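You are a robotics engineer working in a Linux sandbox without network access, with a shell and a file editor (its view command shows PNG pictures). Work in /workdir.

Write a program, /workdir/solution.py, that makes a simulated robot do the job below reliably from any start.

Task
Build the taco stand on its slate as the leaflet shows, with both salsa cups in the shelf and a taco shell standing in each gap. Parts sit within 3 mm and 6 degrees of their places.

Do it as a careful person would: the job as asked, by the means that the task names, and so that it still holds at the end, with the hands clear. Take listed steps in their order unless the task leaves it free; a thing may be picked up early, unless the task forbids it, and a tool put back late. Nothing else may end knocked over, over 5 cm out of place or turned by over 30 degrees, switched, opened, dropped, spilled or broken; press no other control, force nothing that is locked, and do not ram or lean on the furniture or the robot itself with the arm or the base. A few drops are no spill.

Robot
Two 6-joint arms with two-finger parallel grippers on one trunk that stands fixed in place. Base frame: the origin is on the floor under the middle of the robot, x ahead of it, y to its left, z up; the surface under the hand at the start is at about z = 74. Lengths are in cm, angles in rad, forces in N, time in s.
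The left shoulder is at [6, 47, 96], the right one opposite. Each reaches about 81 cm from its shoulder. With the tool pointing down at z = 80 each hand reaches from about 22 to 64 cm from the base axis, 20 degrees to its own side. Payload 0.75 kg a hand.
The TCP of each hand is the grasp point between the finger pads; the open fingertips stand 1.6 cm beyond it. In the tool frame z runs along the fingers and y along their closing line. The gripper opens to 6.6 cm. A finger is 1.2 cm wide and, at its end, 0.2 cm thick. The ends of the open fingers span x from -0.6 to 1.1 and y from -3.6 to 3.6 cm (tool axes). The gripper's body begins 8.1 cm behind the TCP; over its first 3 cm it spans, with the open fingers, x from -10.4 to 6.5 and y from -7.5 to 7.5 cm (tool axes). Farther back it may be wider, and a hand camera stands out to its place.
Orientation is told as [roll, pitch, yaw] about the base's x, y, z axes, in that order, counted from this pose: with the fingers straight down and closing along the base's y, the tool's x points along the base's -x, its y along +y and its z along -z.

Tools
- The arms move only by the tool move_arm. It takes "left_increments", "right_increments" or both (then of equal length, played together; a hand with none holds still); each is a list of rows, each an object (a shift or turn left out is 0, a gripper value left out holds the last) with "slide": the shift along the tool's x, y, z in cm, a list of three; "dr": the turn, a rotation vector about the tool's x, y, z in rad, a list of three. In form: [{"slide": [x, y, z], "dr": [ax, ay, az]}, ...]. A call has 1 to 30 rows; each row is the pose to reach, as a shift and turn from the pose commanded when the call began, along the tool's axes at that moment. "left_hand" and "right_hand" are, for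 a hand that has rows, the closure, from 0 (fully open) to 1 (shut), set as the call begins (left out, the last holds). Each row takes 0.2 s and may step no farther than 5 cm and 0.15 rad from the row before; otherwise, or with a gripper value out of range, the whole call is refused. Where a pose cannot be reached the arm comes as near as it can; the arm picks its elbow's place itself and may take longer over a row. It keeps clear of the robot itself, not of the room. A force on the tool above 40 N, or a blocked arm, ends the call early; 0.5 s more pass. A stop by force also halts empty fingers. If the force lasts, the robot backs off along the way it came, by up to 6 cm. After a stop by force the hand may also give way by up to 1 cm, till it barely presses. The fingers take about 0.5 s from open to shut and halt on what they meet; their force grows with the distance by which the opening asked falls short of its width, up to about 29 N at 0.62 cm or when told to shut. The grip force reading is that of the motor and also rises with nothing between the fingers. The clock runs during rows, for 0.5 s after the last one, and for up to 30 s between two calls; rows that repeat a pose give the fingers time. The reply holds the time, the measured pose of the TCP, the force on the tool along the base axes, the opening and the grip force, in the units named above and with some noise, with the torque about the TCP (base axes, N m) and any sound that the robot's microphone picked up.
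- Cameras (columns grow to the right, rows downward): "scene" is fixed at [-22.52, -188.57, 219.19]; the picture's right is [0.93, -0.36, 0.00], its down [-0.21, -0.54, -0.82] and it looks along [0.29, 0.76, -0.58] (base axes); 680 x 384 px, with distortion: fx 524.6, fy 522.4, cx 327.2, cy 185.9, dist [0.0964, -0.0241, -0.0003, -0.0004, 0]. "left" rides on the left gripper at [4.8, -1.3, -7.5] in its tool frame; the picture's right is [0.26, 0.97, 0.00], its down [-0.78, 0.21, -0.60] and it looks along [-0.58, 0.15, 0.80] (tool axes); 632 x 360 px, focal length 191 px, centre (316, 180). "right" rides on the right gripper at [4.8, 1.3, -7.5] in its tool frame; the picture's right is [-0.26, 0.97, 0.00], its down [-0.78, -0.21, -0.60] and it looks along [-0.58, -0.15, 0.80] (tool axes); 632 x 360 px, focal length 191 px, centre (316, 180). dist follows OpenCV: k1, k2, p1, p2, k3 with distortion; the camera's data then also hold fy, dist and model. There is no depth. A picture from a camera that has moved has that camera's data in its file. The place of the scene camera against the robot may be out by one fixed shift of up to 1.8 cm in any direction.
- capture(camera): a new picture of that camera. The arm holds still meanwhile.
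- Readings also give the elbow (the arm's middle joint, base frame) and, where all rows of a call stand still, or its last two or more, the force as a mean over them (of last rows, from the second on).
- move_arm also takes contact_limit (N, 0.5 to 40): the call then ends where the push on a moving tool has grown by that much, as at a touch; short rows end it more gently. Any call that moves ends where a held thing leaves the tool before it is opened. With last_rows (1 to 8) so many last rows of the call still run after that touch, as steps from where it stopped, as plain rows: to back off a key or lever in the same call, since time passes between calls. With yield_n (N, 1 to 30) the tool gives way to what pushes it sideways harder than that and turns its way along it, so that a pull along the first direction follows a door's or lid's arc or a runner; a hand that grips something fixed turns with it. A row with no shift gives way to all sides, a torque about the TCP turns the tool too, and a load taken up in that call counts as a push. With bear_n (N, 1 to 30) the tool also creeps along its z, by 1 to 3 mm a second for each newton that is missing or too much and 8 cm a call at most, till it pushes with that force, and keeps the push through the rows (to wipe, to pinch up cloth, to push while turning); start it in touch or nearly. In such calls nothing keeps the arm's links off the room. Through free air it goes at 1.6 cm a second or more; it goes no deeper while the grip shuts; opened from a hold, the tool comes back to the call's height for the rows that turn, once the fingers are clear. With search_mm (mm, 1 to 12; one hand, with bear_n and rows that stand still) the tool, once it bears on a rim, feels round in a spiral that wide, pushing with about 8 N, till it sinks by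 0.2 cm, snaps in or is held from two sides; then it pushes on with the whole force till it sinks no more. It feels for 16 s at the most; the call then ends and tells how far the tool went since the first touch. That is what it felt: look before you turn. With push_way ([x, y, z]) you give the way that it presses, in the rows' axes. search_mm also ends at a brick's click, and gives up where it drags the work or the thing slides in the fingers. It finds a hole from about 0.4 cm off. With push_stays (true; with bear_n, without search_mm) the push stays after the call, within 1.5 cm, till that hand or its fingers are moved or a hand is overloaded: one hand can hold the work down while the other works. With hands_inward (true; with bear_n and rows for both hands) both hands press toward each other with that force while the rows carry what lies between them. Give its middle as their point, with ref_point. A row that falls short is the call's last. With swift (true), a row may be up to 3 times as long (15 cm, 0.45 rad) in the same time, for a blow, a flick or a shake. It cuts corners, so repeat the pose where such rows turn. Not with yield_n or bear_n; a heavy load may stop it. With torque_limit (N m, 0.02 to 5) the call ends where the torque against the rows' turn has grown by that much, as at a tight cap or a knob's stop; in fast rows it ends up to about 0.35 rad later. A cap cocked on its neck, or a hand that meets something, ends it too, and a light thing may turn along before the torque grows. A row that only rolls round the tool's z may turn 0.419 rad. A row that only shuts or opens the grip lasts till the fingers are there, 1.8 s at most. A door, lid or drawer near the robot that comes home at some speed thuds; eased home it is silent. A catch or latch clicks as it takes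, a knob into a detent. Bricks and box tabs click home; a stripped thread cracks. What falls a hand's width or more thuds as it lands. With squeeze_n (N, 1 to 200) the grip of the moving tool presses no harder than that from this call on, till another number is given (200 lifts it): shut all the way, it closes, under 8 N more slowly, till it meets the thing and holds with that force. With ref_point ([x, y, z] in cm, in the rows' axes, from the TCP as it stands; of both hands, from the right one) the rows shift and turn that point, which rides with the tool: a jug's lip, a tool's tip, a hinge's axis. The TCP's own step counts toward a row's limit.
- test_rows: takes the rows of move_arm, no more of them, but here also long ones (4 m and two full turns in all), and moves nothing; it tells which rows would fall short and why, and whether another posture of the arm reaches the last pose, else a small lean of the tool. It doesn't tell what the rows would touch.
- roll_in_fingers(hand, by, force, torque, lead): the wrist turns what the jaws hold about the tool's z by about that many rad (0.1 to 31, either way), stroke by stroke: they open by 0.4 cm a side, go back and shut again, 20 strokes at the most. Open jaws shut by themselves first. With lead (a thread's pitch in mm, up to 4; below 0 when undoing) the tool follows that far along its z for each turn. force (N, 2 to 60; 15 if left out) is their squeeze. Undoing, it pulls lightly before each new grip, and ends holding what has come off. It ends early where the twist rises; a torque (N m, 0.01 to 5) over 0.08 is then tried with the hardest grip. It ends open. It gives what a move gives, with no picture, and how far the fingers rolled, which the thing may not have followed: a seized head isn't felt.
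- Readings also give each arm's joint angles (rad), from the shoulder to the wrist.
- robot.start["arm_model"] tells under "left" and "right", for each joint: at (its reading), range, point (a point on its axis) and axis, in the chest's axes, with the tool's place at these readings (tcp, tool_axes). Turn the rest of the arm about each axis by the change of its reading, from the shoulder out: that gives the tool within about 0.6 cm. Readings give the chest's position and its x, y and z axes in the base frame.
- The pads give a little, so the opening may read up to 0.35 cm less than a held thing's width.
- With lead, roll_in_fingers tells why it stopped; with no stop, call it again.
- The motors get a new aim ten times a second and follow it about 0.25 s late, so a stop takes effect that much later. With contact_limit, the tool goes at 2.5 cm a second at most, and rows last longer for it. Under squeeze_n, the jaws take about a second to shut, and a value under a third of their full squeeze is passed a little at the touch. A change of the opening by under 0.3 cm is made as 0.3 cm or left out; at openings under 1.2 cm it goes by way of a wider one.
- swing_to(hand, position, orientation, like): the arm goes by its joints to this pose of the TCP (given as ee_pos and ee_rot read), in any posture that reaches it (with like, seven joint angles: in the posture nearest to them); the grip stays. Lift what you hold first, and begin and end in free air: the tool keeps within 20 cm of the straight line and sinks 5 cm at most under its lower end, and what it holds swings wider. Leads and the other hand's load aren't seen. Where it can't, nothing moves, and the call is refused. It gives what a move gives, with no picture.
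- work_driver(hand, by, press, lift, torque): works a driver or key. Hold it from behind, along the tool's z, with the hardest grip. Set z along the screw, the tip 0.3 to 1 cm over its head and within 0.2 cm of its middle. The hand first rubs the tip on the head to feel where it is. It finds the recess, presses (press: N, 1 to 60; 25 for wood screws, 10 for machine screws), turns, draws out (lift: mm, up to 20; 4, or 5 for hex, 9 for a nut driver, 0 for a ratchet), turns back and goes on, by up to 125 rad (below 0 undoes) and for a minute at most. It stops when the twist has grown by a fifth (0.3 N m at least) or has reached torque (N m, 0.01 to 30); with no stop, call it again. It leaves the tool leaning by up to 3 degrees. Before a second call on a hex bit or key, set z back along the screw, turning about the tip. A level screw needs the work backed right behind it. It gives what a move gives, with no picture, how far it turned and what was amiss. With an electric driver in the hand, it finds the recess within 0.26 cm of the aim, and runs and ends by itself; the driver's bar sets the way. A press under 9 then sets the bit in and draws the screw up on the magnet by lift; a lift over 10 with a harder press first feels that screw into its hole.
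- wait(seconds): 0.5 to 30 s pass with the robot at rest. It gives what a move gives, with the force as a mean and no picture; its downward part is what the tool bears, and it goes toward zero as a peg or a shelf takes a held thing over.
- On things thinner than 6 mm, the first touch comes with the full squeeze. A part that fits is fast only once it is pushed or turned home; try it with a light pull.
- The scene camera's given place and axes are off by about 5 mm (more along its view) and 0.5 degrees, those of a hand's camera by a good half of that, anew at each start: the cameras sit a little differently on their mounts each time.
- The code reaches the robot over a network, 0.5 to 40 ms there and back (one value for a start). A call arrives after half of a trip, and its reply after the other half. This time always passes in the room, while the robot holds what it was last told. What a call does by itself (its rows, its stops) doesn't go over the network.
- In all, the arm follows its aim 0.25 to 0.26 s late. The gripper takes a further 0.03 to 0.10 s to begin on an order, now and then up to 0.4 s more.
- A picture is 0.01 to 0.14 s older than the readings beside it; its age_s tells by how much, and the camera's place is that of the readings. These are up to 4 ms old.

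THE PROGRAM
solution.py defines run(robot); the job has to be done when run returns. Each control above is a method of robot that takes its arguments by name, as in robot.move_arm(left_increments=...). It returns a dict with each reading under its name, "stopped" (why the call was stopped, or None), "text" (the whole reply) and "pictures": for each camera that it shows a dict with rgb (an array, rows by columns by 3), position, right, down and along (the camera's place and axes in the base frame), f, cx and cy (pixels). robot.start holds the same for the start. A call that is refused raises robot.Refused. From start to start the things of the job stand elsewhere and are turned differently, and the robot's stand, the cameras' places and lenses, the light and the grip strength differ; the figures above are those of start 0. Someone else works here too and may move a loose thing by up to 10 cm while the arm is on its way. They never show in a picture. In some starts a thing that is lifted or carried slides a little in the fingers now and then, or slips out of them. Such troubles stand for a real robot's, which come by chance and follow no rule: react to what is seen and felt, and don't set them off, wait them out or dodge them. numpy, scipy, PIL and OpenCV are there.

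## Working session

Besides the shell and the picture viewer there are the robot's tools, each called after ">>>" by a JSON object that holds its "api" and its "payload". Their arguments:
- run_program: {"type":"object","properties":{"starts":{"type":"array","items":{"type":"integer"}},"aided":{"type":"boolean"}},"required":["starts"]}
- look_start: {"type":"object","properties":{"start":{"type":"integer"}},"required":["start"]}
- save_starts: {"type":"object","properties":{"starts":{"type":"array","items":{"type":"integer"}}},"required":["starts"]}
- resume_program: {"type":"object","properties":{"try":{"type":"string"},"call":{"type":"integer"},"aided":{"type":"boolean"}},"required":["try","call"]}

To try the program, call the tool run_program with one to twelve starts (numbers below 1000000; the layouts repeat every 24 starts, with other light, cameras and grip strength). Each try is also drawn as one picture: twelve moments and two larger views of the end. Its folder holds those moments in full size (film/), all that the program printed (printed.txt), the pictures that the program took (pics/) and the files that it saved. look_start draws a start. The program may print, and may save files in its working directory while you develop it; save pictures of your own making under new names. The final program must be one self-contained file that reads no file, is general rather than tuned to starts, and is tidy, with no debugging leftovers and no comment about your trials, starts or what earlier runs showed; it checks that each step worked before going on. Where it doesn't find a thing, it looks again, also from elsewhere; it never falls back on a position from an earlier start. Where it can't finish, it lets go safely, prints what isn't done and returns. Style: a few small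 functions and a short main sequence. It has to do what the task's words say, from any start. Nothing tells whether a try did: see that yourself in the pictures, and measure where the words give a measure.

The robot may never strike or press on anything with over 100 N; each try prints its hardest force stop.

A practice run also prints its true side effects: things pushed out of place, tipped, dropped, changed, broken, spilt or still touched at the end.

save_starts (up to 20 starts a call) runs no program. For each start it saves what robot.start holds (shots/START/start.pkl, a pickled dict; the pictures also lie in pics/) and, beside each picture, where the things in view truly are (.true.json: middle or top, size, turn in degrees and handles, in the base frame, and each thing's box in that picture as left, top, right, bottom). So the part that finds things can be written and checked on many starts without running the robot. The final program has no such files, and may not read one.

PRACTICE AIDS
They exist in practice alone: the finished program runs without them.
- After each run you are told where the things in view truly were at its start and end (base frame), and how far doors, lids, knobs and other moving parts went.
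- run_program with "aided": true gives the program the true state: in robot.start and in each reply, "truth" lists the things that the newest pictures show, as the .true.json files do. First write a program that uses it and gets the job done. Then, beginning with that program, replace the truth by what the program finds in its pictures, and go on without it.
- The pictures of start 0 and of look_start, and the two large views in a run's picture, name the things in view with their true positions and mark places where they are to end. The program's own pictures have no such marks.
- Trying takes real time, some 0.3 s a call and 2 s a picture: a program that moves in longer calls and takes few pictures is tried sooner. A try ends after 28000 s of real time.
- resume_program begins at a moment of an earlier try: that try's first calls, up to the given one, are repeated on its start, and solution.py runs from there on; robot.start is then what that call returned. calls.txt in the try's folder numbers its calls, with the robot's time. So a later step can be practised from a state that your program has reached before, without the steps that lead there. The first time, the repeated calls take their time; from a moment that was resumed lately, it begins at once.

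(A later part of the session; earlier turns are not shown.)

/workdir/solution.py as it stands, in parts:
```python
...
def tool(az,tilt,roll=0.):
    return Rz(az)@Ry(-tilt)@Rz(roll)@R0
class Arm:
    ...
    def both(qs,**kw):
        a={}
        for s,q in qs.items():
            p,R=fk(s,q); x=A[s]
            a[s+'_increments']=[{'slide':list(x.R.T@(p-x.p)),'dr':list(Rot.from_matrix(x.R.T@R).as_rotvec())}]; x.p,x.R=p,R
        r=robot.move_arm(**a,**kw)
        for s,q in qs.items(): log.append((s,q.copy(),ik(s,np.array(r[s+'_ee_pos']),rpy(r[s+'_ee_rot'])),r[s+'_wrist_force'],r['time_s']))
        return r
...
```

View /workdir/tmp/m.png

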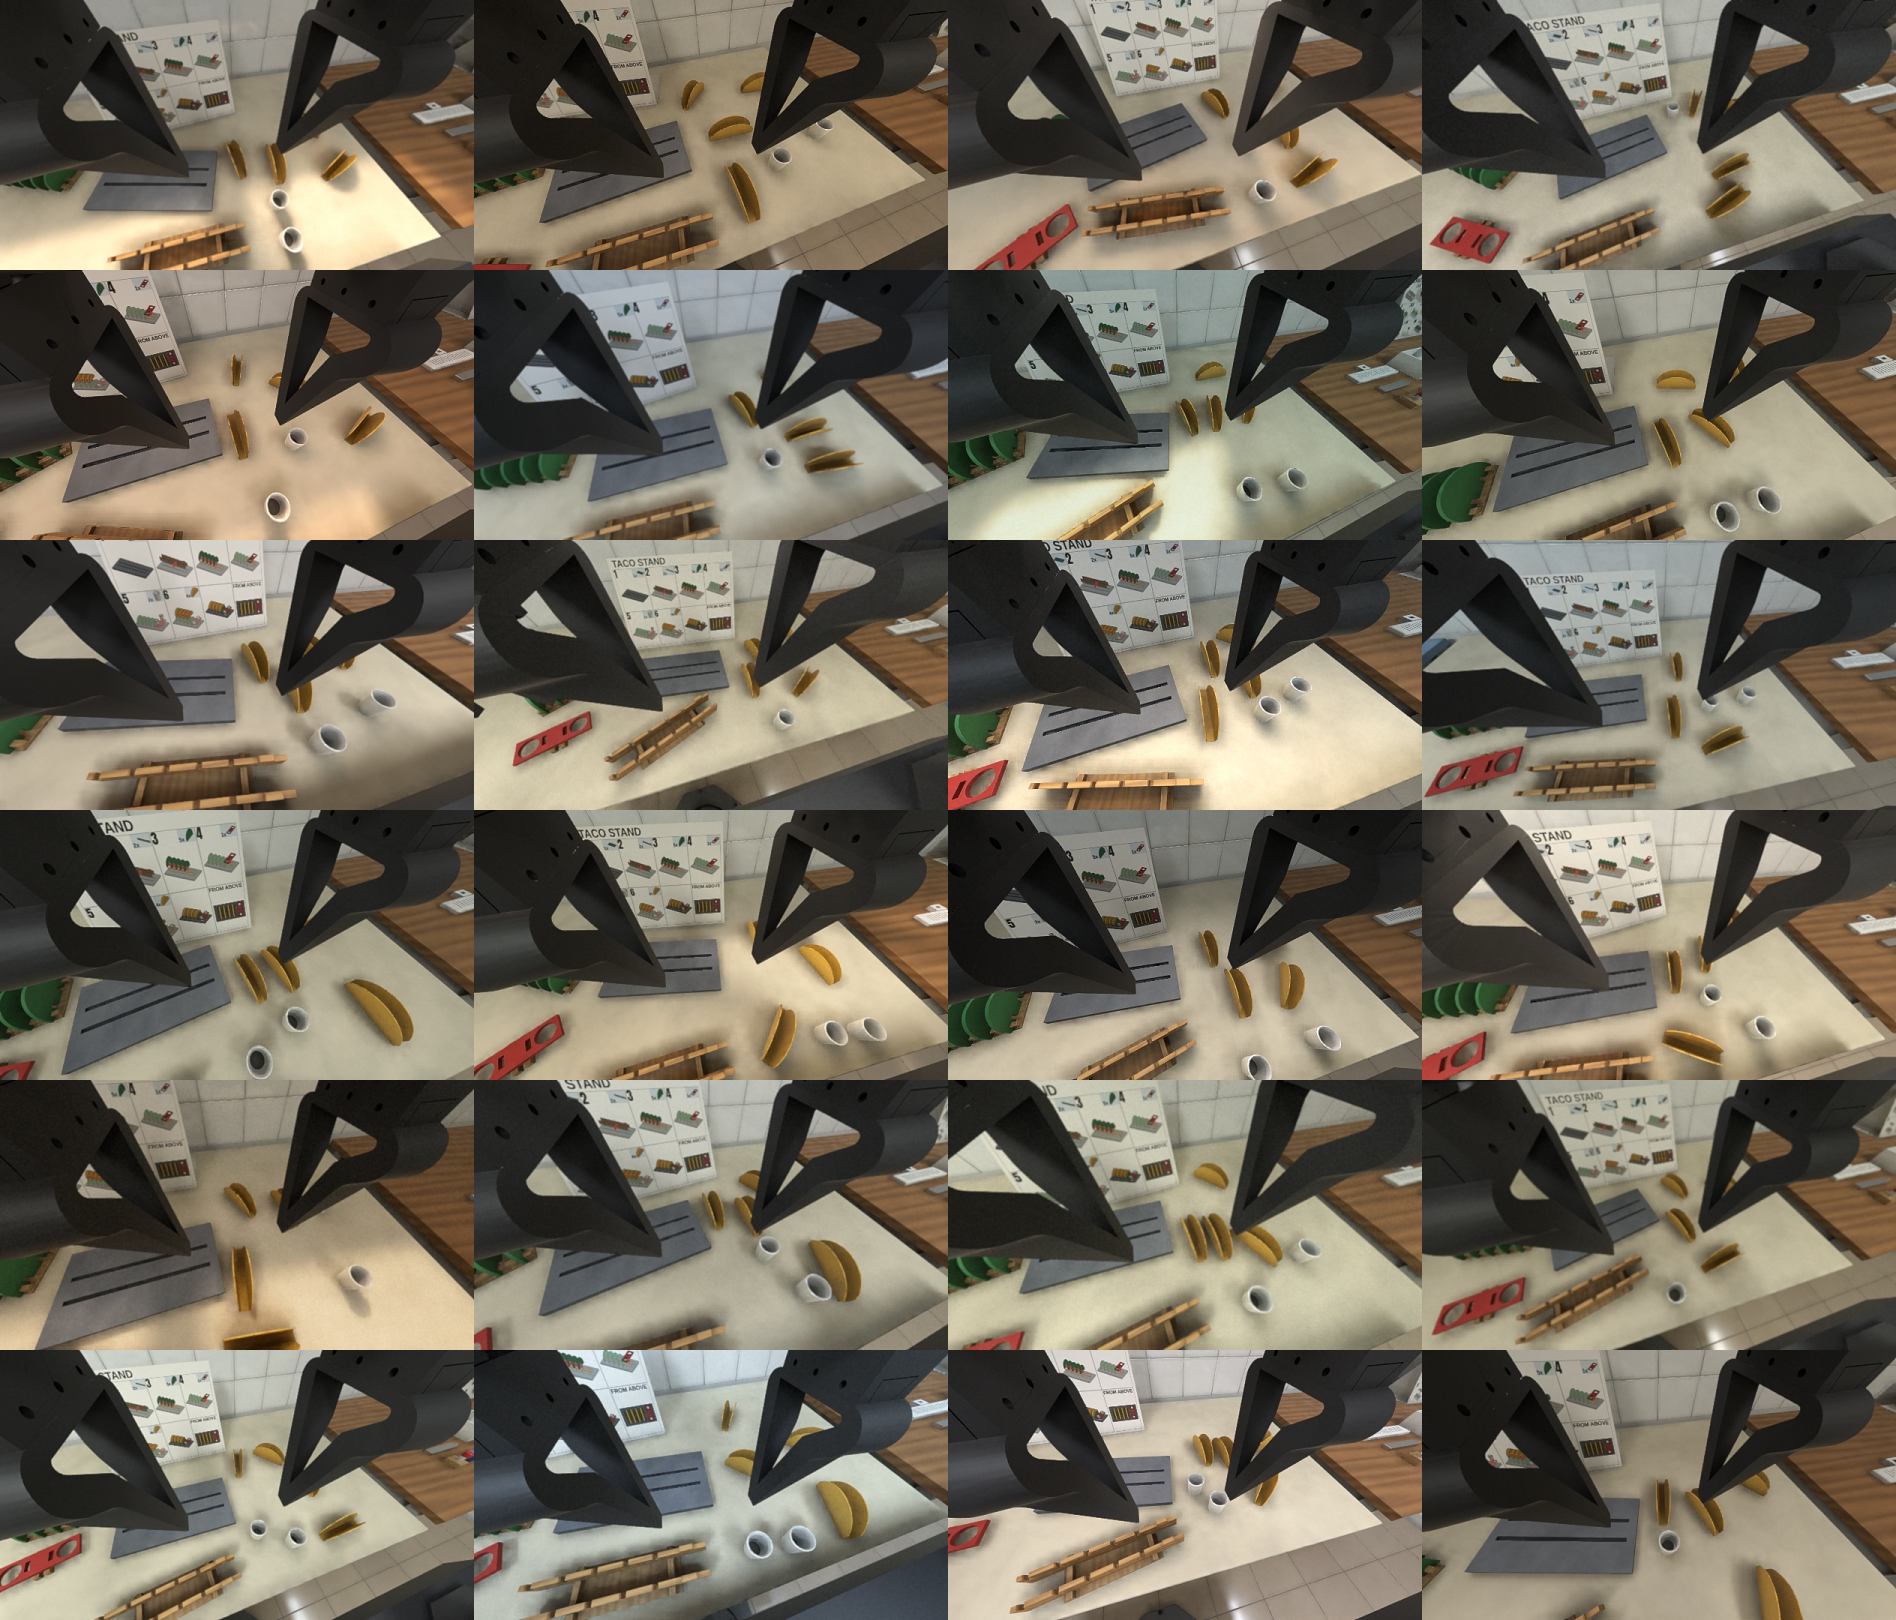

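```bash
mkdir -p /workdir/src && cd /workdir/src && cat > a_geometry.py <<'E'
"""Builds the taco stand: rails, dividers, shelf, salsa cups and taco shells.

The hand cameras are matched against models of the parts. One Kalman filter holds the places
of the parts and the errors of both arms, so every picture refines both. Each part is picked,
passed to the other hand where the reach asks for it, lined up under both cameras, set in,
and checked. Lengths are in cm, angles in rad, poses are 4 x 4 matrices.
"""
from collections import namedtuple
from itertools import product

import cv2
import numpy as np
from scipy.spatial import ConvexHull
from scipy.spatial.transform import Rotation

DEG = np.pi / 180
EYE = np.eye(4)


class Trouble(Exception):
    """A step did not work out."""


# ---------------------------------------------------------------- poses

def shift(x=0.0, y=0.0, z=0.0):
    T = np.eye(4)
    T[:3, 3] = x, y, z
    return T


def turn(axis, angle):
    i, j = {"x": (1, 2), "y": (2, 0), "z": (0, 1)}[axis]
    T = np.eye(4)
    T[i, i] = T[j, j] = np.cos(angle)
    T[j, i] = np.sin(angle)
    T[i, j] = -T[j, i]
    return T


def pose_of(axes, point):
    T = shift(*point)
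    T[:3, :3] = Rotation.from_matrix(axes).as_matrix()
    return T


def inverse(T):
    out = np.eye(4)
    out[:3, :3] = T[:3, :3].T
    out[:3, 3] = -T[:3, :3].T @ T[:3, 3]
    return out


def apply(T, points):
    return points @ T[:3, :3].T + T[:3, 3]


def from_twist(twist):
    T = shift(*twist[:3])
    T[:3, :3] = cv2.Rodrigues(np.array(twist[3:], float))[0]
    return T


def to_twist(T):
    return np.r_[T[:3, 3], Rotation.from_matrix(T[:3, :3]).as_rotvec()]


def adjoint(T):
    """Takes a twist in the frame T to the frame in which T is given."""
    A = np.zeros((6, 6))
    A[:3, :3] = A[3:, 3:] = T[:3, :3]
    A[:3, 3:] = np.cross(T[:3, 3], T[:3, :3].T).T
    return A


def blend(A, B, share):
    return A @ from_twist(share * to_twist(inverse(A) @ B))


def norm(vectors):
    return np.linalg.norm(vectors, axis=-1)


def unit(vectors):
    return vectors / (norm(vectors)[..., None] + 1e-12)


def spread(x, y, z, about_x, about_y, about_z):
    """A pose covariance from standard deviations in cm and degrees."""
    return np.diag(np.square([x, y, z, about_x * DEG, about_y * DEG, about_z * DEG]))


# ---------------------------------------------------------------- solids

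class Prism:
    """An outline with holes, drawn out along z. Its paint is the brightness of top and side faces,
    then red and blue against green, all as logarithms of the ratio to the table."""

    def __init__(self, loops, low, high, paint, frame=EYE):
        self.loops = [np.array(loop, float) for loop in loops]
        self.paint, self.frame = np.array(paint), frame
        self.low = np.r_[self.loops[0].min(0) - 1e-3, low]
        self.high = np.r_[self.loops[0].max(0) + 1e-3, high]
        self.corners = np.concatenate(self.loops)
        self.sides = np.concatenate([np.roll(loop, -1, 0) - loop for loop in self.loops])
        self.normals = unit(np.c_[self.sides[:, 1], -self.sides[:, 0], np.zeros(len(self.sides))])

    def edges(self):
        """Rows of: both ends of an edge and the normals of its two faces."""
        count = len(self.corners)
        before = np.concatenate([np.roll(n, 1, 0) for n in np.split(self.normals, np.cumsum(list(map(len, self.loops)))[:-1])])
        a0, b0, a1, b1 = (apply(self.frame, np.c_[xy, np.full(count, z)])
                          for z in (self.low[2], self.high[2]) for xy in (self.corners, self.corners + self.sides))
        side, before, up = (n @ self.frame[:3, :3].T for n in (self.normals, before, np.tile([0, 0, 1.0], (count, 1))))
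        return np.concatenate([np.stack(e, 1) for e in ((a0, b0, side, -up), (a1, b1, side, up), (a0, a1, side, before))])

    def points(self, step):
        """Points on the edges and the flat faces."""
        lines = [np.linspace(a, b, int(norm(b - a) / step) + 2)[:-1] for a, b in self.edges()[:, :2]]
        grid = np.array(list(product(*(np.arange(a + step, b, 1.5 * step) for a, b in zip(self.low[:2], self.high[:2])))))
        inside = [p for p in grid if sum(cv2.pointPolygonTest(loop.astype(np.float32), tuple(p), False) > 0
                                         for loop in self.loops) == 1]
        faces = [apply(self.frame, np.array([[*p, z] for p in inside]).reshape(-1, 3)) for z in (self.low[2], self.high[2])]
        return np.concatenate(lines + faces)

    def hit(self, T, origin, rays):
        """Which rays meet the prism, how far away, and how much the face there looks upward."""
        T = T @ self.frame
        start, rays = apply(inverse(T), origin), rays @ T[:3, :3] + 1e-10
        t0, t1 = (self.low - start) / rays, (self.high - start) / rays
        enter, leave = np.minimum(t0, t1).max(1).clip(0), np.maximum(t0, t1).min(1)
        index = np.flatnonzero(enter < leave)
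        if not len(index):
            return index, enter[index], enter[index]
        rays, enter, offset = rays[index], enter[index], self.corners - start[:2]
        across = rays[:, :1] * self.sides[:, 1] - rays[:, 1:2] * self.sides[:, 0] + 1e-14
        t = (offset[:, 0] * self.sides[:, 1] - offset[:, 1] * self.sides[:, 0]) / across
        along = (offset[:, 0] * rays[:, 1:2] - offset[:, 1] * rays[:, :1]) / across
        crossed = (along >= 0) & (along < 1) & (t > enter[:, None])
        on_cap = crossed.sum(1) % 2 == 1
        t = np.where(crossed, t, np.inf)
        distance = np.where(on_cap, enter, t.min(1))
        upward = np.where(on_cap, -np.sign(rays[:, 2]) * T[2, 2], (self.normals @ T[2, :3])[t.argmin(1)])
        met = distance <= leave[index]
        return index[met], distance[met], upward[met]


class Hull:
    """The convex hull of some corners."""

    def __init__(self, corners):
        self.corners = np.array(corners, float)
        hull = ConvexHull(self.corners)
        self.planes = np.unique(hull.equations.round(6), axis=0)
        self.lines = self.corners[np.concatenate([hull.simplices[:, pair] for pair in ([0, 1], [1, 2], [0, 2])])]

    def distance(self, points):
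        return (points @ self.planes[:, :3].T + self.planes[:, 3]).max(1)

    def entry(self, T, origin, rays, margin):
        """How far each ray goes till it meets the hull, grown by the margin."""
        height = self.planes[:, :3] @ apply(inverse(T), origin) + self.planes[:, 3] - margin
        slope = rays @ T[:3, :3] @ self.planes[:, :3].T + 1e-10
        t = -height / slope
        enter, leave = np.where(slope < 0, t, 0).max(1), np.where(slope > 0, t, np.inf).min(1)
        return np.where(enter < leave, enter, np.inf)


def rectangle(half_x, half_y, x=0.0, y=0.0):
    return np.array([[-1, -1], [1, -1], [1, 1], [-1, 1]]) * [half_x, half_y] + [x, y]


def circle(radius, x=0.0):
    angle = np.arange(24) * 15 * DEG
    return np.c_[x + radius * np.cos(angle), radius * np.sin(angle)]


def arch(half_width, foot, top, power=2.0):
    angle = np.linspace(0, np.pi, 25)
    x, z = np.sign(np.cos(angle)) * abs(np.cos(angle)) ** (2 / power), abs(np.sin(angle)) ** (2 / power)
    return list(zip(half_width * x, foot + (top - foot) * z))


def notch(x, half_width, mouth, depth, chamfer):
    """A chamfered slot in an outline: cut upward and run through to the right, or downward and to the left."""
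    way = np.sign(depth)
    half = [(half_width + chamfer, mouth), (half_width, mouth + way * chamfer), (half_width, mouth + depth)]
    return [(x - way * w, z) for w, z in half] + [(x + way * w, z) for w, z in half[::-1]]


def box(xs, ys, zs):
    return list(product(xs, ys, zs))
E
cat > b_models.py <<'E'


# ---------------------------------------------------------------- the parts
# Each has its origin in the middle of its foot and x along its length.

TABLE_Z = 74.0
SLATE_TOP, GROOVE_DEPTH, GROOVE_Y = 1.6, 0.8, 2.2
RAIL_TOP, TAB_X, TAB_TOP = 3.4, 10.8, 4.2
SLOTS = -12.75 + 4.5 * np.arange(5)
SLOT_DEPTH = 1.3
HOLE_X = 5.35
SHELL_FOOT, SHELL_HEIGHT, SHELL_LEAN = 0.93, 6.15, 0.13
UPRIGHT = turn("x", 90 * DEG)
WOOD = (-0.7, -1.2, 0.17, -0.25)


def slate_solids():
    grooves = [rectangle(14.1, 0.45, y=y)[::-1] for y in (-GROOVE_Y, GROOVE_Y)]
    return [Prism([rectangle(16, 8.5)] + grooves, 0, SLATE_TOP, (-0.39, -1.4, -0.06, 0.15)),
            Prism([rectangle(15, 4)], 0.1, SLATE_TOP - GROOVE_DEPTH, (-1.5, -1.5, -0.06, 0.15))]


def rail_solids():
    tab = [(TAB_X + 1.2, RAIL_TOP), (TAB_X + 1.2, TAB_TOP - 0.2), (TAB_X + 1.0, TAB_TOP),
           (TAB_X - 1.0, TAB_TOP), (TAB_X - 1.2, TAB_TOP - 0.2), (TAB_X - 1.2, RAIL_TOP)]
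    slots = [p for x in SLOTS[::-1] for p in notch(x, 0.36, RAIL_TOP, -SLOT_DEPTH, 0.2)]
    outline = [(-14, 0.2), (-13.8, 0), (13.8, 0), (14, 0.2), (14, RAIL_TOP)] + tab + slots + [(-14, RAIL_TOP)]
    return [Prism([outline], -0.4, 0.4, (-0.17, -0.85, 0.22, -0.3), UPRIGHT)]


def divider_solids():
    notches = [p for x in (-GROOVE_Y, GROOVE_Y) for p in notch(x, 0.46, 0, SLOT_DEPTH, 0.22)]
    outline = [(-5.6, 0)] + notches + [(5.6, 0)] + arch(5.6, 1.2, 6.8)
    return [Prism([outline], -0.3, 0.3, (-0.5, -1.0, -0.55, -0.32), UPRIGHT)]


def shelf_solids():
    holes = [loop[::-1] for s in (-1, 1) for loop in (rectangle(0.45, 1.27, s * GROOVE_Y), circle(2.1, s * HOLE_X))]
    return [Prism([rectangle(8, 2.8)] + holes, 0, 0.8, (-0.92, -1.5, 0.88, 0.03))]


def cup_solids():
    return [Prism([circle(2.09), circle(1.9)[::-1]], 4.8, 5, (0.15, -0.1, -0.04, 0.08)),
            Prism([circle(1.95), circle(1.88)[::-1]], 0, 4.8, (-0.2, -0.25, -0.04, 0.08)),
            Prism([circle(1.87), circle(1.85)[::-1]], 0, 4.8, (-0.6, -0.6, -0.04, 0.08)),
            Prism([circle(1.85)], 0, 0.2, (-0.7, -0.7, -0.04, 0.08))]


def shell_solids():
    paint = (-0.3, -0.68, 0.2, -0.55)
    wall = [(-6.38, 0), (6.38, 0)] + arch(6.38, 1.3, SHELL_HEIGHT / np.cos(SHELL_LEAN), 1.76)
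    stand = shift(y=-SHELL_FOOT) @ turn("x", 90 * DEG + SHELL_LEAN)
    return [Prism([wall], -0.18, 0, paint, turn("z", angle) @ stand) for angle in (0, np.pi)] + [
        Prism([rectangle(6.38, SHELL_FOOT - 0.1)], 0, 0.18, (-0.68, -0.68, 0.2, -0.55))]


def rack_solids(half_x, half_y, bar_x):
    return [Prism([rectangle(half_x, half_y)], 0, 0.6, WOOD)] + [
        Prism([rectangle(0.5, half_y, x)], 0.6, 1.7, WOOD) for x in (-bar_x, bar_x)]


def rest_solids():
    return [Prism([rectangle(0.58, 3.6, x)], 0, 1.2, (-0.4, -1.0, 0.17, -0.25)) for x in (-1, 1)]


class Shape:
    def __init__(self, solids):
        self.solids = solids
        self.edges = np.concatenate([solid.edges() for solid in solids])
        points = np.concatenate([solid.points(0.5) for solid in solids])
        self.points = points[np.unique((points / 0.35).round(), axis=0, return_index=True)[1]]
        self.corners = np.array(box(*zip(points.min(0), points.max(0))))
        self.middle = self.corners.mean(0)
        self.radius = norm(self.corners[0] - self.middle)


SHAPES = {kind: Shape(solids) for kind, solids in {
    "slate": slate_solids(), "rail": rail_solids(), "divider": divider_solids(), "shelf": shelf_solids(),
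    "cup": cup_solids(), "shell": shell_solids(), "rail rack": rack_solids(9, 3.7, 7.5),
    "divider rack": rack_solids(5, 9.2, 4.1), "shelf rest": rest_solids()}.items()}

STOCK = {"rail rack": ("rail", [shift(0, y, 0.6) for y in (-2.1, 2.1)]),
         "divider rack": ("divider", [shift(0, 3.8 * k, 0.6) for k in range(-2, 3)]),
         "shelf rest": ("shelf", [shift(z=1.2)])}


# ---------------------------------------------------------------- the robot

SHOULDERS = {"left": np.array([6, 47, 96.0]), "right": np.array([6, -47, 96.0])}
ELBOW, FOREARM, WRIST_TO_TCP = (5.955, 0, 30), 30.0, 19.97
UPPER_ARM, UPPER_BEND = np.hypot(ELBOW[0], ELBOW[2]), np.arctan2(ELBOW[0], ELBOW[2])
JOINT_LOW = np.array([-2.9, -1.7, UPPER_BEND + 0.24, -2.9, 0.22, -2.9])
JOINT_HIGH = np.array([2.9, 1.17, 2.9, 2.9, 2.1, 2.9])
JOINT_AXES = (2, 1, 1, 2, 1, 2)
TOOL_DOWN = turn("y", np.pi)
FULL_OPENING = 6.6
FINGER_TIP = np.array([0.33, 0, 1.73])
FINGER_END = box((-0.15, 0.82), (0, 0.24), (1.73,)) + [
    (-2.05, 0.53, -3.6), (1.7, 0.53, -3.6), (-1.7, 2.52, -3.6), (1.9, 2.52, -3.6)]
FINGER = [Hull(FINGER_END), Hull(FINGER_END[4:] + box((-2.6, 2.6), (0.55, 2.55), (-4.8, -5.8)) + box((-1.5, 1.5), (0.55, 2.55), (-8.1,)))]
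PALM = [Hull(box((-10.4, 6.5), (-7.5, 7.5), (-8.1, -11.1))), Hull(box((-5, 4), (-4, 4), (-11.1, -23)))]
FOREARM_HULL = Hull(box((-3, 3), (-3, 3), (-3, FOREARM)))
DECK = Hull(box((-30, 18), (-70, 70), (70, 83.5)))
FOCAL, CENTRE, PICTURE = 191.2, np.array([315.5, 179.5]), np.array([632, 360])


def link_frames(side, joints):
    """The frame of each link; the last one is the tool's."""
    steps = [shift(*SHOULDERS[side]), EYE, shift(*ELBOW), shift(z=FOREARM), EYE, shift(z=WRIST_TO_TCP)]
    frames = [EYE]
    for step, axis, angle in zip(steps, JOINT_AXES, joints):
        frames.append(frames[-1] @ step @ turn("xyz"[axis], angle))
    return frames[1:]


def solve_joints(side, tool):
    """The joint angles for a tool pose, with a straight arm where it lies too far away."""
    wrist = tool[:3, 3] - WRIST_TO_TCP * tool[:3, 2] - SHOULDERS[side]
    bend = np.arccos(np.clip((wrist @ wrist - UPPER_ARM ** 2 - FOREARM ** 2) / (2 * UPPER_ARM * FOREARM), -1, 1))
    waist = np.arctan2(wrist[1], wrist[0])
    lift = (np.arctan2(np.hypot(*wrist[:2]), wrist[2]) - UPPER_BEND
            - np.arctan2(FOREARM * np.sin(bend), UPPER_ARM + FOREARM * np.cos(bend)))
    M = (turn("z", waist) @ turn("y", lift + bend + UPPER_BEND)).T @ tool
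    return np.array([waist, lift, bend + UPPER_BEND, np.arctan2(M[1, 2], M[0, 2]),
                     np.arccos(np.clip(M[2, 2], -1, 1)), np.arctan2(M[2, 1], -M[2, 0])])


def finger_frames(opening):
    return [np.diag([1, way, 1, 1.0]) @ shift(y=opening / 2) for way in (1, -1)]


def gripper_hulls(tool, opening):
    return ([(hull, tool @ frame) for frame in finger_frames(opening) for hull in FINGER]
            + [(hull, tool) for hull in PALM])


def tool_reading(reply, side):
    return shift(*reply[side + "_ee_pos"]) @ pose_of(
        Rotation.from_euler("xyz", reply[side + "_ee_rot"]).as_matrix(), (0, 0, 0)) @ TOOL_DOWN


def camera_reading(picture):
    return pose_of(np.c_[picture["right"], picture["down"], picture["along"]], picture["position"])
E
cat > c_world.py <<'E'


# ---------------------------------------------------------------- what is known about the room

class Frame:
    """An uncertain pose that rides on a parent frame. It takes six places in the world's covariance."""

    def __init__(self, world, parent, local, doubt):
        self.world, self.block = world, slice(len(world.cov), len(world.cov) + 6)
        world.cov = np.pad(world.cov, (0, 6))
        world.frames.append(self)
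        self.reset(parent, local, doubt)

    def reset(self, parent, local, doubt):
        self.parent, self.local = parent, local
        self.world.cov[self.block] = self.world.cov[:, self.block] = 0
        self.loosen(doubt)

    def attach(self, parent, doubt):
        self.reset(parent, (inverse(parent.pose()) if parent else EYE) @ self.pose(), doubt)

    def loosen(self, doubt):
        self.world.cov[self.block, self.block] += doubt

    def pose(self):
        return self.parent.pose() @ self.local if self.parent else self.local

    def motions(self):
        return adjoint(self.pose())

    def jacobian(self):
        J = self.parent.jacobian() if self.parent else np.zeros((6, len(self.world.cov)))
        J[:, self.block] = self.motions()
        return J

    def correct(self, step):
        self.local = self.local @ from_twist(step)


class Linkage(Frame):
    """An arm's six joints: what they read, and by how much they truly differ from that."""

    def __init__(self, world, base, side, doubt):
        super().__init__(world, base, EYE, doubt)
        self.side, self.reading, self.offsets = side, np.zeros(6), np.zeros(6)

    def links(self, joints=None):
        joints = self.reading if joints is None else joints
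        return [self.parent.pose() @ frame for frame in link_frames(self.side, joints + self.offsets)]

    def pose(self):
        return self.links()[-1]

    def motions(self):
        links = np.array(self.links())
        axes = links[range(6), :3, JOINT_AXES]
        return np.c_[np.cross(links[:, :3, 3], axes), axes].T

    def correct(self, step):
        self.offsets = self.offsets + step


class Thing(Frame):
    def __init__(self, world, kind, parent, local, doubt):
        super().__init__(world, parent, local, doubt)
        self.kind, self.shape = kind, SHAPES[kind]
        world.things.append(self)

    def points(self):
        return apply(self.pose(), self.shape.points)


class World:
    def __init__(self):
        self.cov, self.frames, self.things, self.hands = np.zeros((0, 0)), [], [], []

    def all(self, kind):
        return [thing for thing in self.things if thing.kind == kind]

    def relation(self, frame, other):
        """How the frame moves against the other one with each unknown, and the covariance of that."""
        G = adjoint(inverse(frame.pose())) @ (frame.jacobian() - other.jacobian())
        return G, G @ self.cov @ G.T

    def absorb(self, G, doubt, twist, information):
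        """Kalman update with a relation that was found to be off by the twist."""
        cross = self.cov @ G.T
        step = cross @ np.linalg.solve(doubt, twist)
        self.cov -= cross @ np.linalg.solve(np.eye(6) + information @ doubt, information) @ cross.T
        self.cov = (self.cov + self.cov.T) / 2
        for frame in self.frames:
            frame.correct(step[frame.block])
E
cat > e_hand.py <<'E'


# ---------------------------------------------------------------- moving an arm

FRICTION_LAG = np.array([0.17, 1.0, 0.45, 0.3, 0.25, 0.3]) * DEG
JOINT_DOUBT = np.diag(np.square(np.array([1.2, 1.2, 1.2, 2.0, 1.5, 2.0]) * DEG))
BASE_DOUBT = spread(0.3, 0.3, 0.3, 0.3, 0.3, 0.2)
POSTURE_DOUBT = spread(0.12, 0.12, 0.1, 0.3, 0.3, 0.3)
MOUNT_DOUBT = spread(0.3, 0.3, 0.3, 0.3, 0.3, 0.3)


class Hand:
    """One arm. It is steered joint by joint, with a lead that makes up for friction and sag."""

    def __init__(self, robot, world, side):
        self.robot, self.world, self.side = robot, world, side
        base = Frame(world, None, shift(*SHOULDERS[side]), BASE_DOUBT)
        floor = Frame(world, base, shift(*-SHOULDERS[side]), np.zeros((6, 6)))
        self.linkage = Linkage(world, floor, side, JOINT_DOUBT)
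        self.tool = Frame(world, self.linkage, EYE, POSTURE_DOUBT)
        mount = inverse(tool_reading(robot.start, side)) @ camera_reading(robot.start["pictures"][side])
        self.camera = Frame(world, self.tool, mount, MOUNT_DOUBT)
        self.read(robot.start)
        self.command = self.joints.copy()
        self.command[1] = np.pi - self.command[2] - self.command[4]
        self.sag, self.friction = self.command - self.joints, FRICTION_LAG.copy()
        self.last_looked = self.joints
        world.hands.append(self)

    @property
    def joints(self):
        return self.linkage.reading

    def read(self, reply):
        self.linkage.reading = solve_joints(self.side, tool_reading(reply, self.side))
        self.opening = reply[self.side + "_gripper_width"]
        self.force = np.array(reply[self.side + "_wrist_force"])

    def solve(self, tool):
        nominal = inverse(self.linkage.parent.pose()) @ tool @ inverse(self.tool.local)
        return solve_joints(self.side, nominal) - self.linkage.offsets

    def reaches(self, tool):
        joints = self.solve(tool)
        return bool(np.all((joints > JOINT_LOW) & (joints < JOINT_HIGH)))

    def tool_at(self, joints):
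        return self.linkage.links(joints)[-1] @ self.tool.local

    def hulls(self):
        return gripper_hulls(self.tool.pose(), self.opening) + [(FOREARM_HULL, self.linkage.links()[2])]

    def send(self, commands, **options):
        """Plays joint commands as rows, thirty to a call."""
        for first in range(0, len(commands), 30):
            origin = inverse(link_frames(self.side, self.command)[-1])
            twists = [to_twist(origin @ link_frames(self.side, c)[-1]) for c in commands[first:first + 30]]
            rows = [{"slide": t[:3].tolist(), "dr": t[3:].tolist()} for t in twists]
            reply = self.robot.move_arm(**{self.side + "_increments": rows}, **options)
            self.command = commands[first:first + 30][-1]
            for hand in self.world.hands:
                hand.read(reply)
            if reply["stopped"] or norm(self.command - self.joints) > 0.25:
                self.command = self.joints + self.sag
                raise Trouble(f"the {self.side} arm was stopped: {reply['stopped']}")

    def follow(self, path, step=2.5, learn=True):
        """Goes through joint waypoints in rows of at most about `step` cm."""
        lead, ways, last, commands = self.command - self.joints, np.zeros(6), self.joints, [self.command]
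        for joints in path:
            moving = abs(joints - last) > 0.06 * DEG
            ways = np.where(moving, np.sign(joints - last), ways)
            lead = np.where(moving, self.sag + ways * self.friction, lead)
            start = last + lead if len(commands) == 1 else commands[-1]
            last = np.where(moving, joints, last)
            commands += self.rows_between(start, last + lead, step)
        first = self.rows_between(commands[0], commands[1], 4.5)
        self.send(first + commands[2:] + commands[-1:])
        if learn:
            miss = np.clip(last - self.joints, -DEG, DEG) * abs(ways)
            self.sag += 0.6 * miss
            self.friction = np.clip(self.friction + 0.15 * miss * ways, 0.4 * FRICTION_LAG, 1.8 * FRICTION_LAG)

    def rows_between(self, start, end, step):
        ends = [link_frames(self.side, joints)[-1] for joints in np.linspace(start, end, 5)]
        twists = np.array([to_twist(inverse(a) @ b) for a, b in zip(ends, ends[1:])])
        count = 4.4 * max(norm(twists[:, :3]).max() / step, norm(twists[:, 3:]).max() / min(0.14, 0.05 * step))
        return list(np.linspace(start, end, int(count) + 2)[1:])

    def line(self, goal, step=1.0, learn=True):
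        """Moves the tool straight to the goal."""
        start = self.tool.pose()
        count = int(norm(goal[:3, 3] - start[:3, 3]) / 2.0) + 1
        self.follow([self.solve(blend(start, goal, (k + 1) / count)) for k in range(count)], step, learn)

    def grip(self, opening, squeeze=200):
        self.send([self.command] * (3 if opening == 0 else 1), squeeze_n=squeeze,
                  **{self.side + "_hand": float(np.clip(1 - opening / FULL_OPENING, 0, 1))})
E
cd /workdir && cat > devlog.py <<'E'


# ================= development wrapper (not part of the final program)
import pickle, time, traceback, zlib
class Recorder:
    def __init__(s, robot):
        s.robot, s.Refused, s.log, s.t0 = robot, robot.Refused, [], time.time()
        s.start = robot.start; s.truth = robot.start.get('truth'); s.log.append(('start', {}, s.pack(robot.start))); s.now = 0
    def pack(s, r):
        r = dict(r)
        if r.get('pictures'):
            r['pictures'] = {k: {**p, 'rgb': cv2.imencode('.png', p['rgb'])[1]} for k, p in r['pictures'].items()}
        return r
    def __getattr__(s, name):
        def call(**kw):
            r = getattr(s.robot, name)(**kw); s.log.append((name, kw, s.pack(r)))
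            if r.get('truth'): s.truth = r['truth']
            s.now = r.get('time_s', s.now); s.last = r
            return r
        return call
REC = None
def note(*a):
    print('[%d %.0fs]' % (len(REC.log) - 1, REC.now) if REC else '', *a)
_run = run
def run(robot):
    global REC
    np.set_printoptions(precision=2, suppress=True, linewidth=200)
    REC = Recorder(robot); c0 = time.process_time()
    try: _run(REC)
    except Exception: traceback.print_exc(); print(traceback.format_exc())
    print('calls', len(REC.log), 'wall %.0f cpu %.0f sim %.0f' % (time.time() - REC.t0, time.process_time() - c0, REC.now))
    if not getattr(robot, 'replay', False): pickle.dump(REC.log, open('log.pkl', 'wb'))
E
cat > exp1.py <<'E'


def camera_pose(eye, target, row=65):
    """Camera at `eye` that sees `target` in the free strip, upright."""
    ahead = unit(np.array(target, float) - eye)
    right = unit(np.cross([0, 0, 1.0], ahead)) if False else unit(np.array([0, 1.0, 0]) - ahead * ahead[1])
    return pose_of(np.c_[right, np.cross(ahead, right), ahead], eye) @ turn("x", np.arctan2(row - CENTRE[1], FOCAL))

SURVEY = {"left": [((36, 26, 106), (30, 26, 74)), ((40, 24, 106), (46, 24, 74)), ((44, 28, 106), (60, 28, 74)), ((40, 8, 104), (51, 6, 74))],
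          "right": [((38, -14, 106), (31, -14, 74)), ((40, -12, 105), (51, -10, 74)), ((46, -26, 106), (64, -26, 74)), ((48, -52, 106), (64, -52, 74)), ((42, -44, 106), (47, -44, 74)), ((36, -46, 106), (31, -46, 74))]}
HOME = {side: shift(34, y, 102) @ turn("y", -0.3) @ TOOL_DOWN for side, y in (("left", 36), ("right", -36))}

def run(robot):
    world = World(); L, R = Hand(robot, world, "left"), Hand(robot, world, "right")
    def go(h, T, again=0):
        assert h.reaches(T), (h.side, T, h.solve(T))
        q = h.solve(T)
        for k in range(1 + again):
            h.follow([q], 4.0)
            note(h.side, k, 'miss deg', (q - h.joints) / DEG, 'pos', (T - h.tool.pose())[:3, 3], 'sag', h.sag / DEG, 'fr', h.friction / DEG)
    go(R, HOME['right'])
    for h in (L, R):
        for eye, target in SURVEY[h.side]:
            go(h, camera_pose(eye, target) @ inverse(h.camera.local), 2 if h is L else 0)
            robot.capture(camera=h.side)
        go(h, HOME[h.side])
E
cat > build.sh <<'E'
#!/bin/bash
# build.sh files...  -> solution.py
cd /workdir; cat "$@" > solution.py; python -m py_compile solution.py
E
chmod +x build.sh; ./build.sh src/a_geometry.py src/b_models.py src/c_world.py src/e_hand.py exp1.py devlog.py
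cat > fake.py <<'E'
# kinematic stand-in for quick syntax checks
import pickle, numpy as np, sys
import solution as S
class Fake:
    class Refused(Exception): pass
    replay=True
    def __init__(s,i=0):
        s.start=pickle.load(open(f'shots/{i}/start.pkl','rb')); s.r=dict(s.start); s.T={k:S.tool_reading(s.start,k) for k in('left','right')}
    def move_arm(s,**kw):
        for k in s.T:
            rows=kw.get(k+'_increments')
            if rows:
                last=np.eye(4); assert len(rows)<=30
                for r in rows:
                    D=S.from_twist(np.r_[r['slide'],r['dr']]); t=S.to_twist(S.inverse(last)@D); last=D
                    assert S.norm(t[:3])<5 and S.norm(t[3:])<.15,t
                s.T[k]=s.T[k]@D; s.r['time_s']+=.5+.2*len(rows)
                s.r[k+'_ee_pos']=s.T[k][:3,3]; s.r[k+'_ee_rot']=S.Rotation.from_matrix((s.T[k]@S.TOOL_DOWN)[:3,:3]).as_euler('xyz')
        return {**s.r,'pictures':None}
    def capture(s,camera): return {'pictures':{camera:s.start['pictures'][camera]}}
if __name__=='__main__': S.run(Fake())
E
time python fake.py | cut -c1-150 | tail -30; python -c "
import solution as S
for k,s in S.SHAPES.items(): print(k,len(s.edges),len(s.points),s.radius)
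import pickle,numpy as np
np.set_printoptions(precision=4,suppress=True)
for i in range(4):
  st=pickle.load(open(f'shots/{i}/start.pkl','rb'))
  for side in('left','right'): print(S.to_twist(S.inverse(S.tool_reading(st,side))@S.camera_reading(st['pictures'][side])), st['pictures'][side]['position'],st['pictures'][side]['along'])
"
```

```text
[1 2s] right 0 miss deg [ 0.04  1.01 -0.45  0.47  0.23  0.14] pos [ 0.12  0.24 -0.3 ] sag [ 0.02  0.04 -0.27  0.28  0.14  0.08] fr [0.16 0.85 0.38 0.2
[2 3s] left 0 miss deg [-0.02  1.07 -0.45  0.04 -0.22 -0.09] pos [ 0.27 -0.15 -0.55] sag [-0.01 -0.1  -0.27  0.02 -0.13 -0.06] fr [0.17 0.85 0.38 0.29
[3 4s] left 1 miss deg [-0.03 -1.38  0.65  0.04  0.38  0.54] pos [-0.4   0.21  0.69] sag [-0.01 -0.7   0.12  0.02  0.09  0.27] fr [0.17 0.7  0.28 0.29
[4 5s] left 2 miss deg [-0.02  0.77 -0.41  0.04 -0.23 -0.27] pos [ 0.24 -0.13 -0.37] sag [-0.01 -0.24 -0.12  0.02 -0.04  0.11] fr [0.17 0.58 0.22 0.29
[6 7s] left 0 miss deg [ 0.32 -0.99  0.35 -0.61  0.16  0.23] pos [-0.19  0.17  0.59] sag [ 0.18 -0.83  0.09 -0.34  0.05  0.25] fr [0.12 0.44 0.18 0.2 
[7 7s] left 1 miss deg [-0.15  0.63 -0.27  0.25 -0.16 -0.19] pos [ 0.16 -0.14 -0.35] sag [ 0.09 -0.46 -0.07 -0.19 -0.04  0.13] fr [0.1  0.4  0.18 0.17
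[8 8s] left 2 miss deg [ 0.15 -0.59  0.25 -0.27  0.14  0.17] pos [-0.14  0.12  0.32] sag [ 0.18 -0.81  0.08 -0.35  0.04  0.23] fr [0.07 0.4  0.18 0.13
[10 10s] left 0 miss deg [-0.07  0.59 -0.26 -0.19  0.02 -0.1 ] pos [ 0.08 -0.17 -0.36] sag [ 0.14 -0.45 -0.08 -0.47  0.05  0.17] fr [0.07 0.4  0.18 0.
[11 11s] left 1 miss deg [ 0.11 -0.56  0.26  0.18  0.02  0.19] pos [-0.08  0.2   0.33] sag [ 0.21 -0.79  0.08 -0.36  0.05  0.29] fr [0.07 0.4  0.18 0.
[12 11s] left 2 miss deg [-0.08  0.58 -0.26 -0.18  0.02 -0.16] pos [ 0.08 -0.18 -0.34] sag [ 0.16 -0.45 -0.08 -0.47  0.05  0.2 ] fr [0.07 0.4  0.18 0.
[14 14s] left 0 miss deg [-0.05 -0.65  0.26  0.49 -0.16 -0.04] pos [0.05 0.12 0.52] sag [ 0.13 -0.83  0.08 -0.18 -0.04  0.17] fr [0.08 0.4  0.18 0.12 
[15 14s] left 1 miss deg [-0.05  0.54 -0.26 -0.05  0.14 -0.04] pos [-0.   -0.09 -0.39] sag [ 0.13 -0.51 -0.08 -0.2   0.04  0.17] fr [0.08 0.4  0.18 0.
[16 15s] left 2 miss deg [-0.05 -0.58  0.26 -0.05 -0.14 -0.04] pos [-0.08 -0.01  0.43] sag [ 0.13 -0.86  0.08 -0.2  -0.05  0.17] fr [0.08 0.4  0.18 0.
[18 18s] left 0 miss deg [ 0.14  0.64 -0.26 -0.37  0.09  0.13] pos [ 0.11 -0.1  -0.2 ] sag [ 0.21 -0.47 -0.08 -0.43  0.01  0.25] fr [0.1  0.4  0.18 0.
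[19 20s] right 0 miss deg [-0.19 -1.45  0.65 -0.51 -0.35  0.2 ] pos [ 0.11 -0.32  0.85] sag [-0.09 -0.56  0.12 -0.02 -0.08  0.2 ] fr [0.14 0.7  0.28 0
[21 22s] right 0 miss deg [-0.03  0.7  -0.41  0.13  0.24 -0.43] pos [ 0.06  0.08 -0.44] sag [-0.1  -0.14 -0.12  0.05  0.07 -0.06] fr [0.13 0.59 0.22 0
[23 24s] right 0 miss deg [ 0.18  0.18 -0.1   0.22  0.04  0.16] pos [-0.06  0.22 -0.12] sag [ 0.   -0.03 -0.18  0.18  0.09  0.04] fr [0.11 0.57 0.21 0
[25 26s] right 0 miss deg [-0.12  0.21 -0.03  0.22  0.04 -0.2 ] pos [ 0.01 -0.04 -0.16] sag [-0.07  0.09 -0.2   0.32  0.12 -0.08] fr [0.12 0.54 0.2  0
[27 27s] right 0 miss deg [-0.23 -0.02 -0.01  0.18 -0.23 -0.36] pos [ 0.09 -0.1   0.02] sag [-0.21  0.08 -0.2   0.42 -0.02 -0.29] fr [0.09 0.54 0.2  0
[29 29s] right 0 miss deg [ 0.11  0.01 -0.   -0.26 -0.07  0.15] pos [ 0.03 -0.03 -0.01] sag [-0.15  0.09 -0.2   0.27 -0.07 -0.2 ] fr [0.07 0.54 0.2  0
[31 31s] right 0 miss deg [-0.05 -0.1  -0.    0.02  0.15 -0.08] pos [-0.05 -0.05  0.04] sag [-0.18  0.03 -0.2   0.28  0.02 -0.25] fr [0.07 0.55 0.2  0
calls 32 wall 0 cpu 0 sim 31
slate 48 3523 18.135324645563973
rail 126 672 14.162273828732447
divider 117 411 6.558200972827837
shelf 180 594 8.48528137423857
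cup 504 394 3.8712013639179244
shell 174 702 7.2964915737347305
rail rack 36 856 9.767932227447117
divider rack 36 1248 10.505355776935875
shelf rest 24 196 3.976983781711965
[ 4.8718 -1.2862 -7.3893 -0.5448 -0.4192  1.265 ] [ 29.93   5.12 105.96] [ 0.5721  0.1608 -0.8042]
[ 4.8418  1.3783 -7.3861 -0.4494 -0.5823  1.759 ] [ 29.48 -22.6  114.94] [ 0.5718 -0.1577 -0.8051]
[ 4.8567 -1.2983 -7.3959 -0.5441 -0.4165  1.2653] [ 30.84  20.63 112.21] [ 0.5685  0.1594 -0.8072]
[ 4.8943  1.3329 -7.4279 -0.4471 -0.5786  1.7596] [ 28.46 -10.51 108.21] [ 0.571  -0.157  -0.8059]
[ 4.7441 -1.2306 -7.4029 -0.5467 -0.4183  1.2619] [ 28.78  10.36 112.32] [ 0.571   0.1639 -0.8044]
[ 4.7018  1.2061 -7.3997 -0.4505 -0.5808  1.7568] [ 27.76 -12.91 109.58] [ 0.5722 -0.158  -0.8047]
[ 4.8589 -1.3284 -7.3912 -0.5422 -0.4183  1.265 ] [ 23.36   5.54 115.2 ] [ 0.5707  0.1593 -0.8056]
[ 4.9695  1.2808 -7.3956 -0.4466 -0.5832  1.7611] [ 26.23 -15.55 115.42] [ 0.5738 -0.1599 -0.8032]
real	0m0.508s
user	0m0.580s
sys	0m0.060s
```

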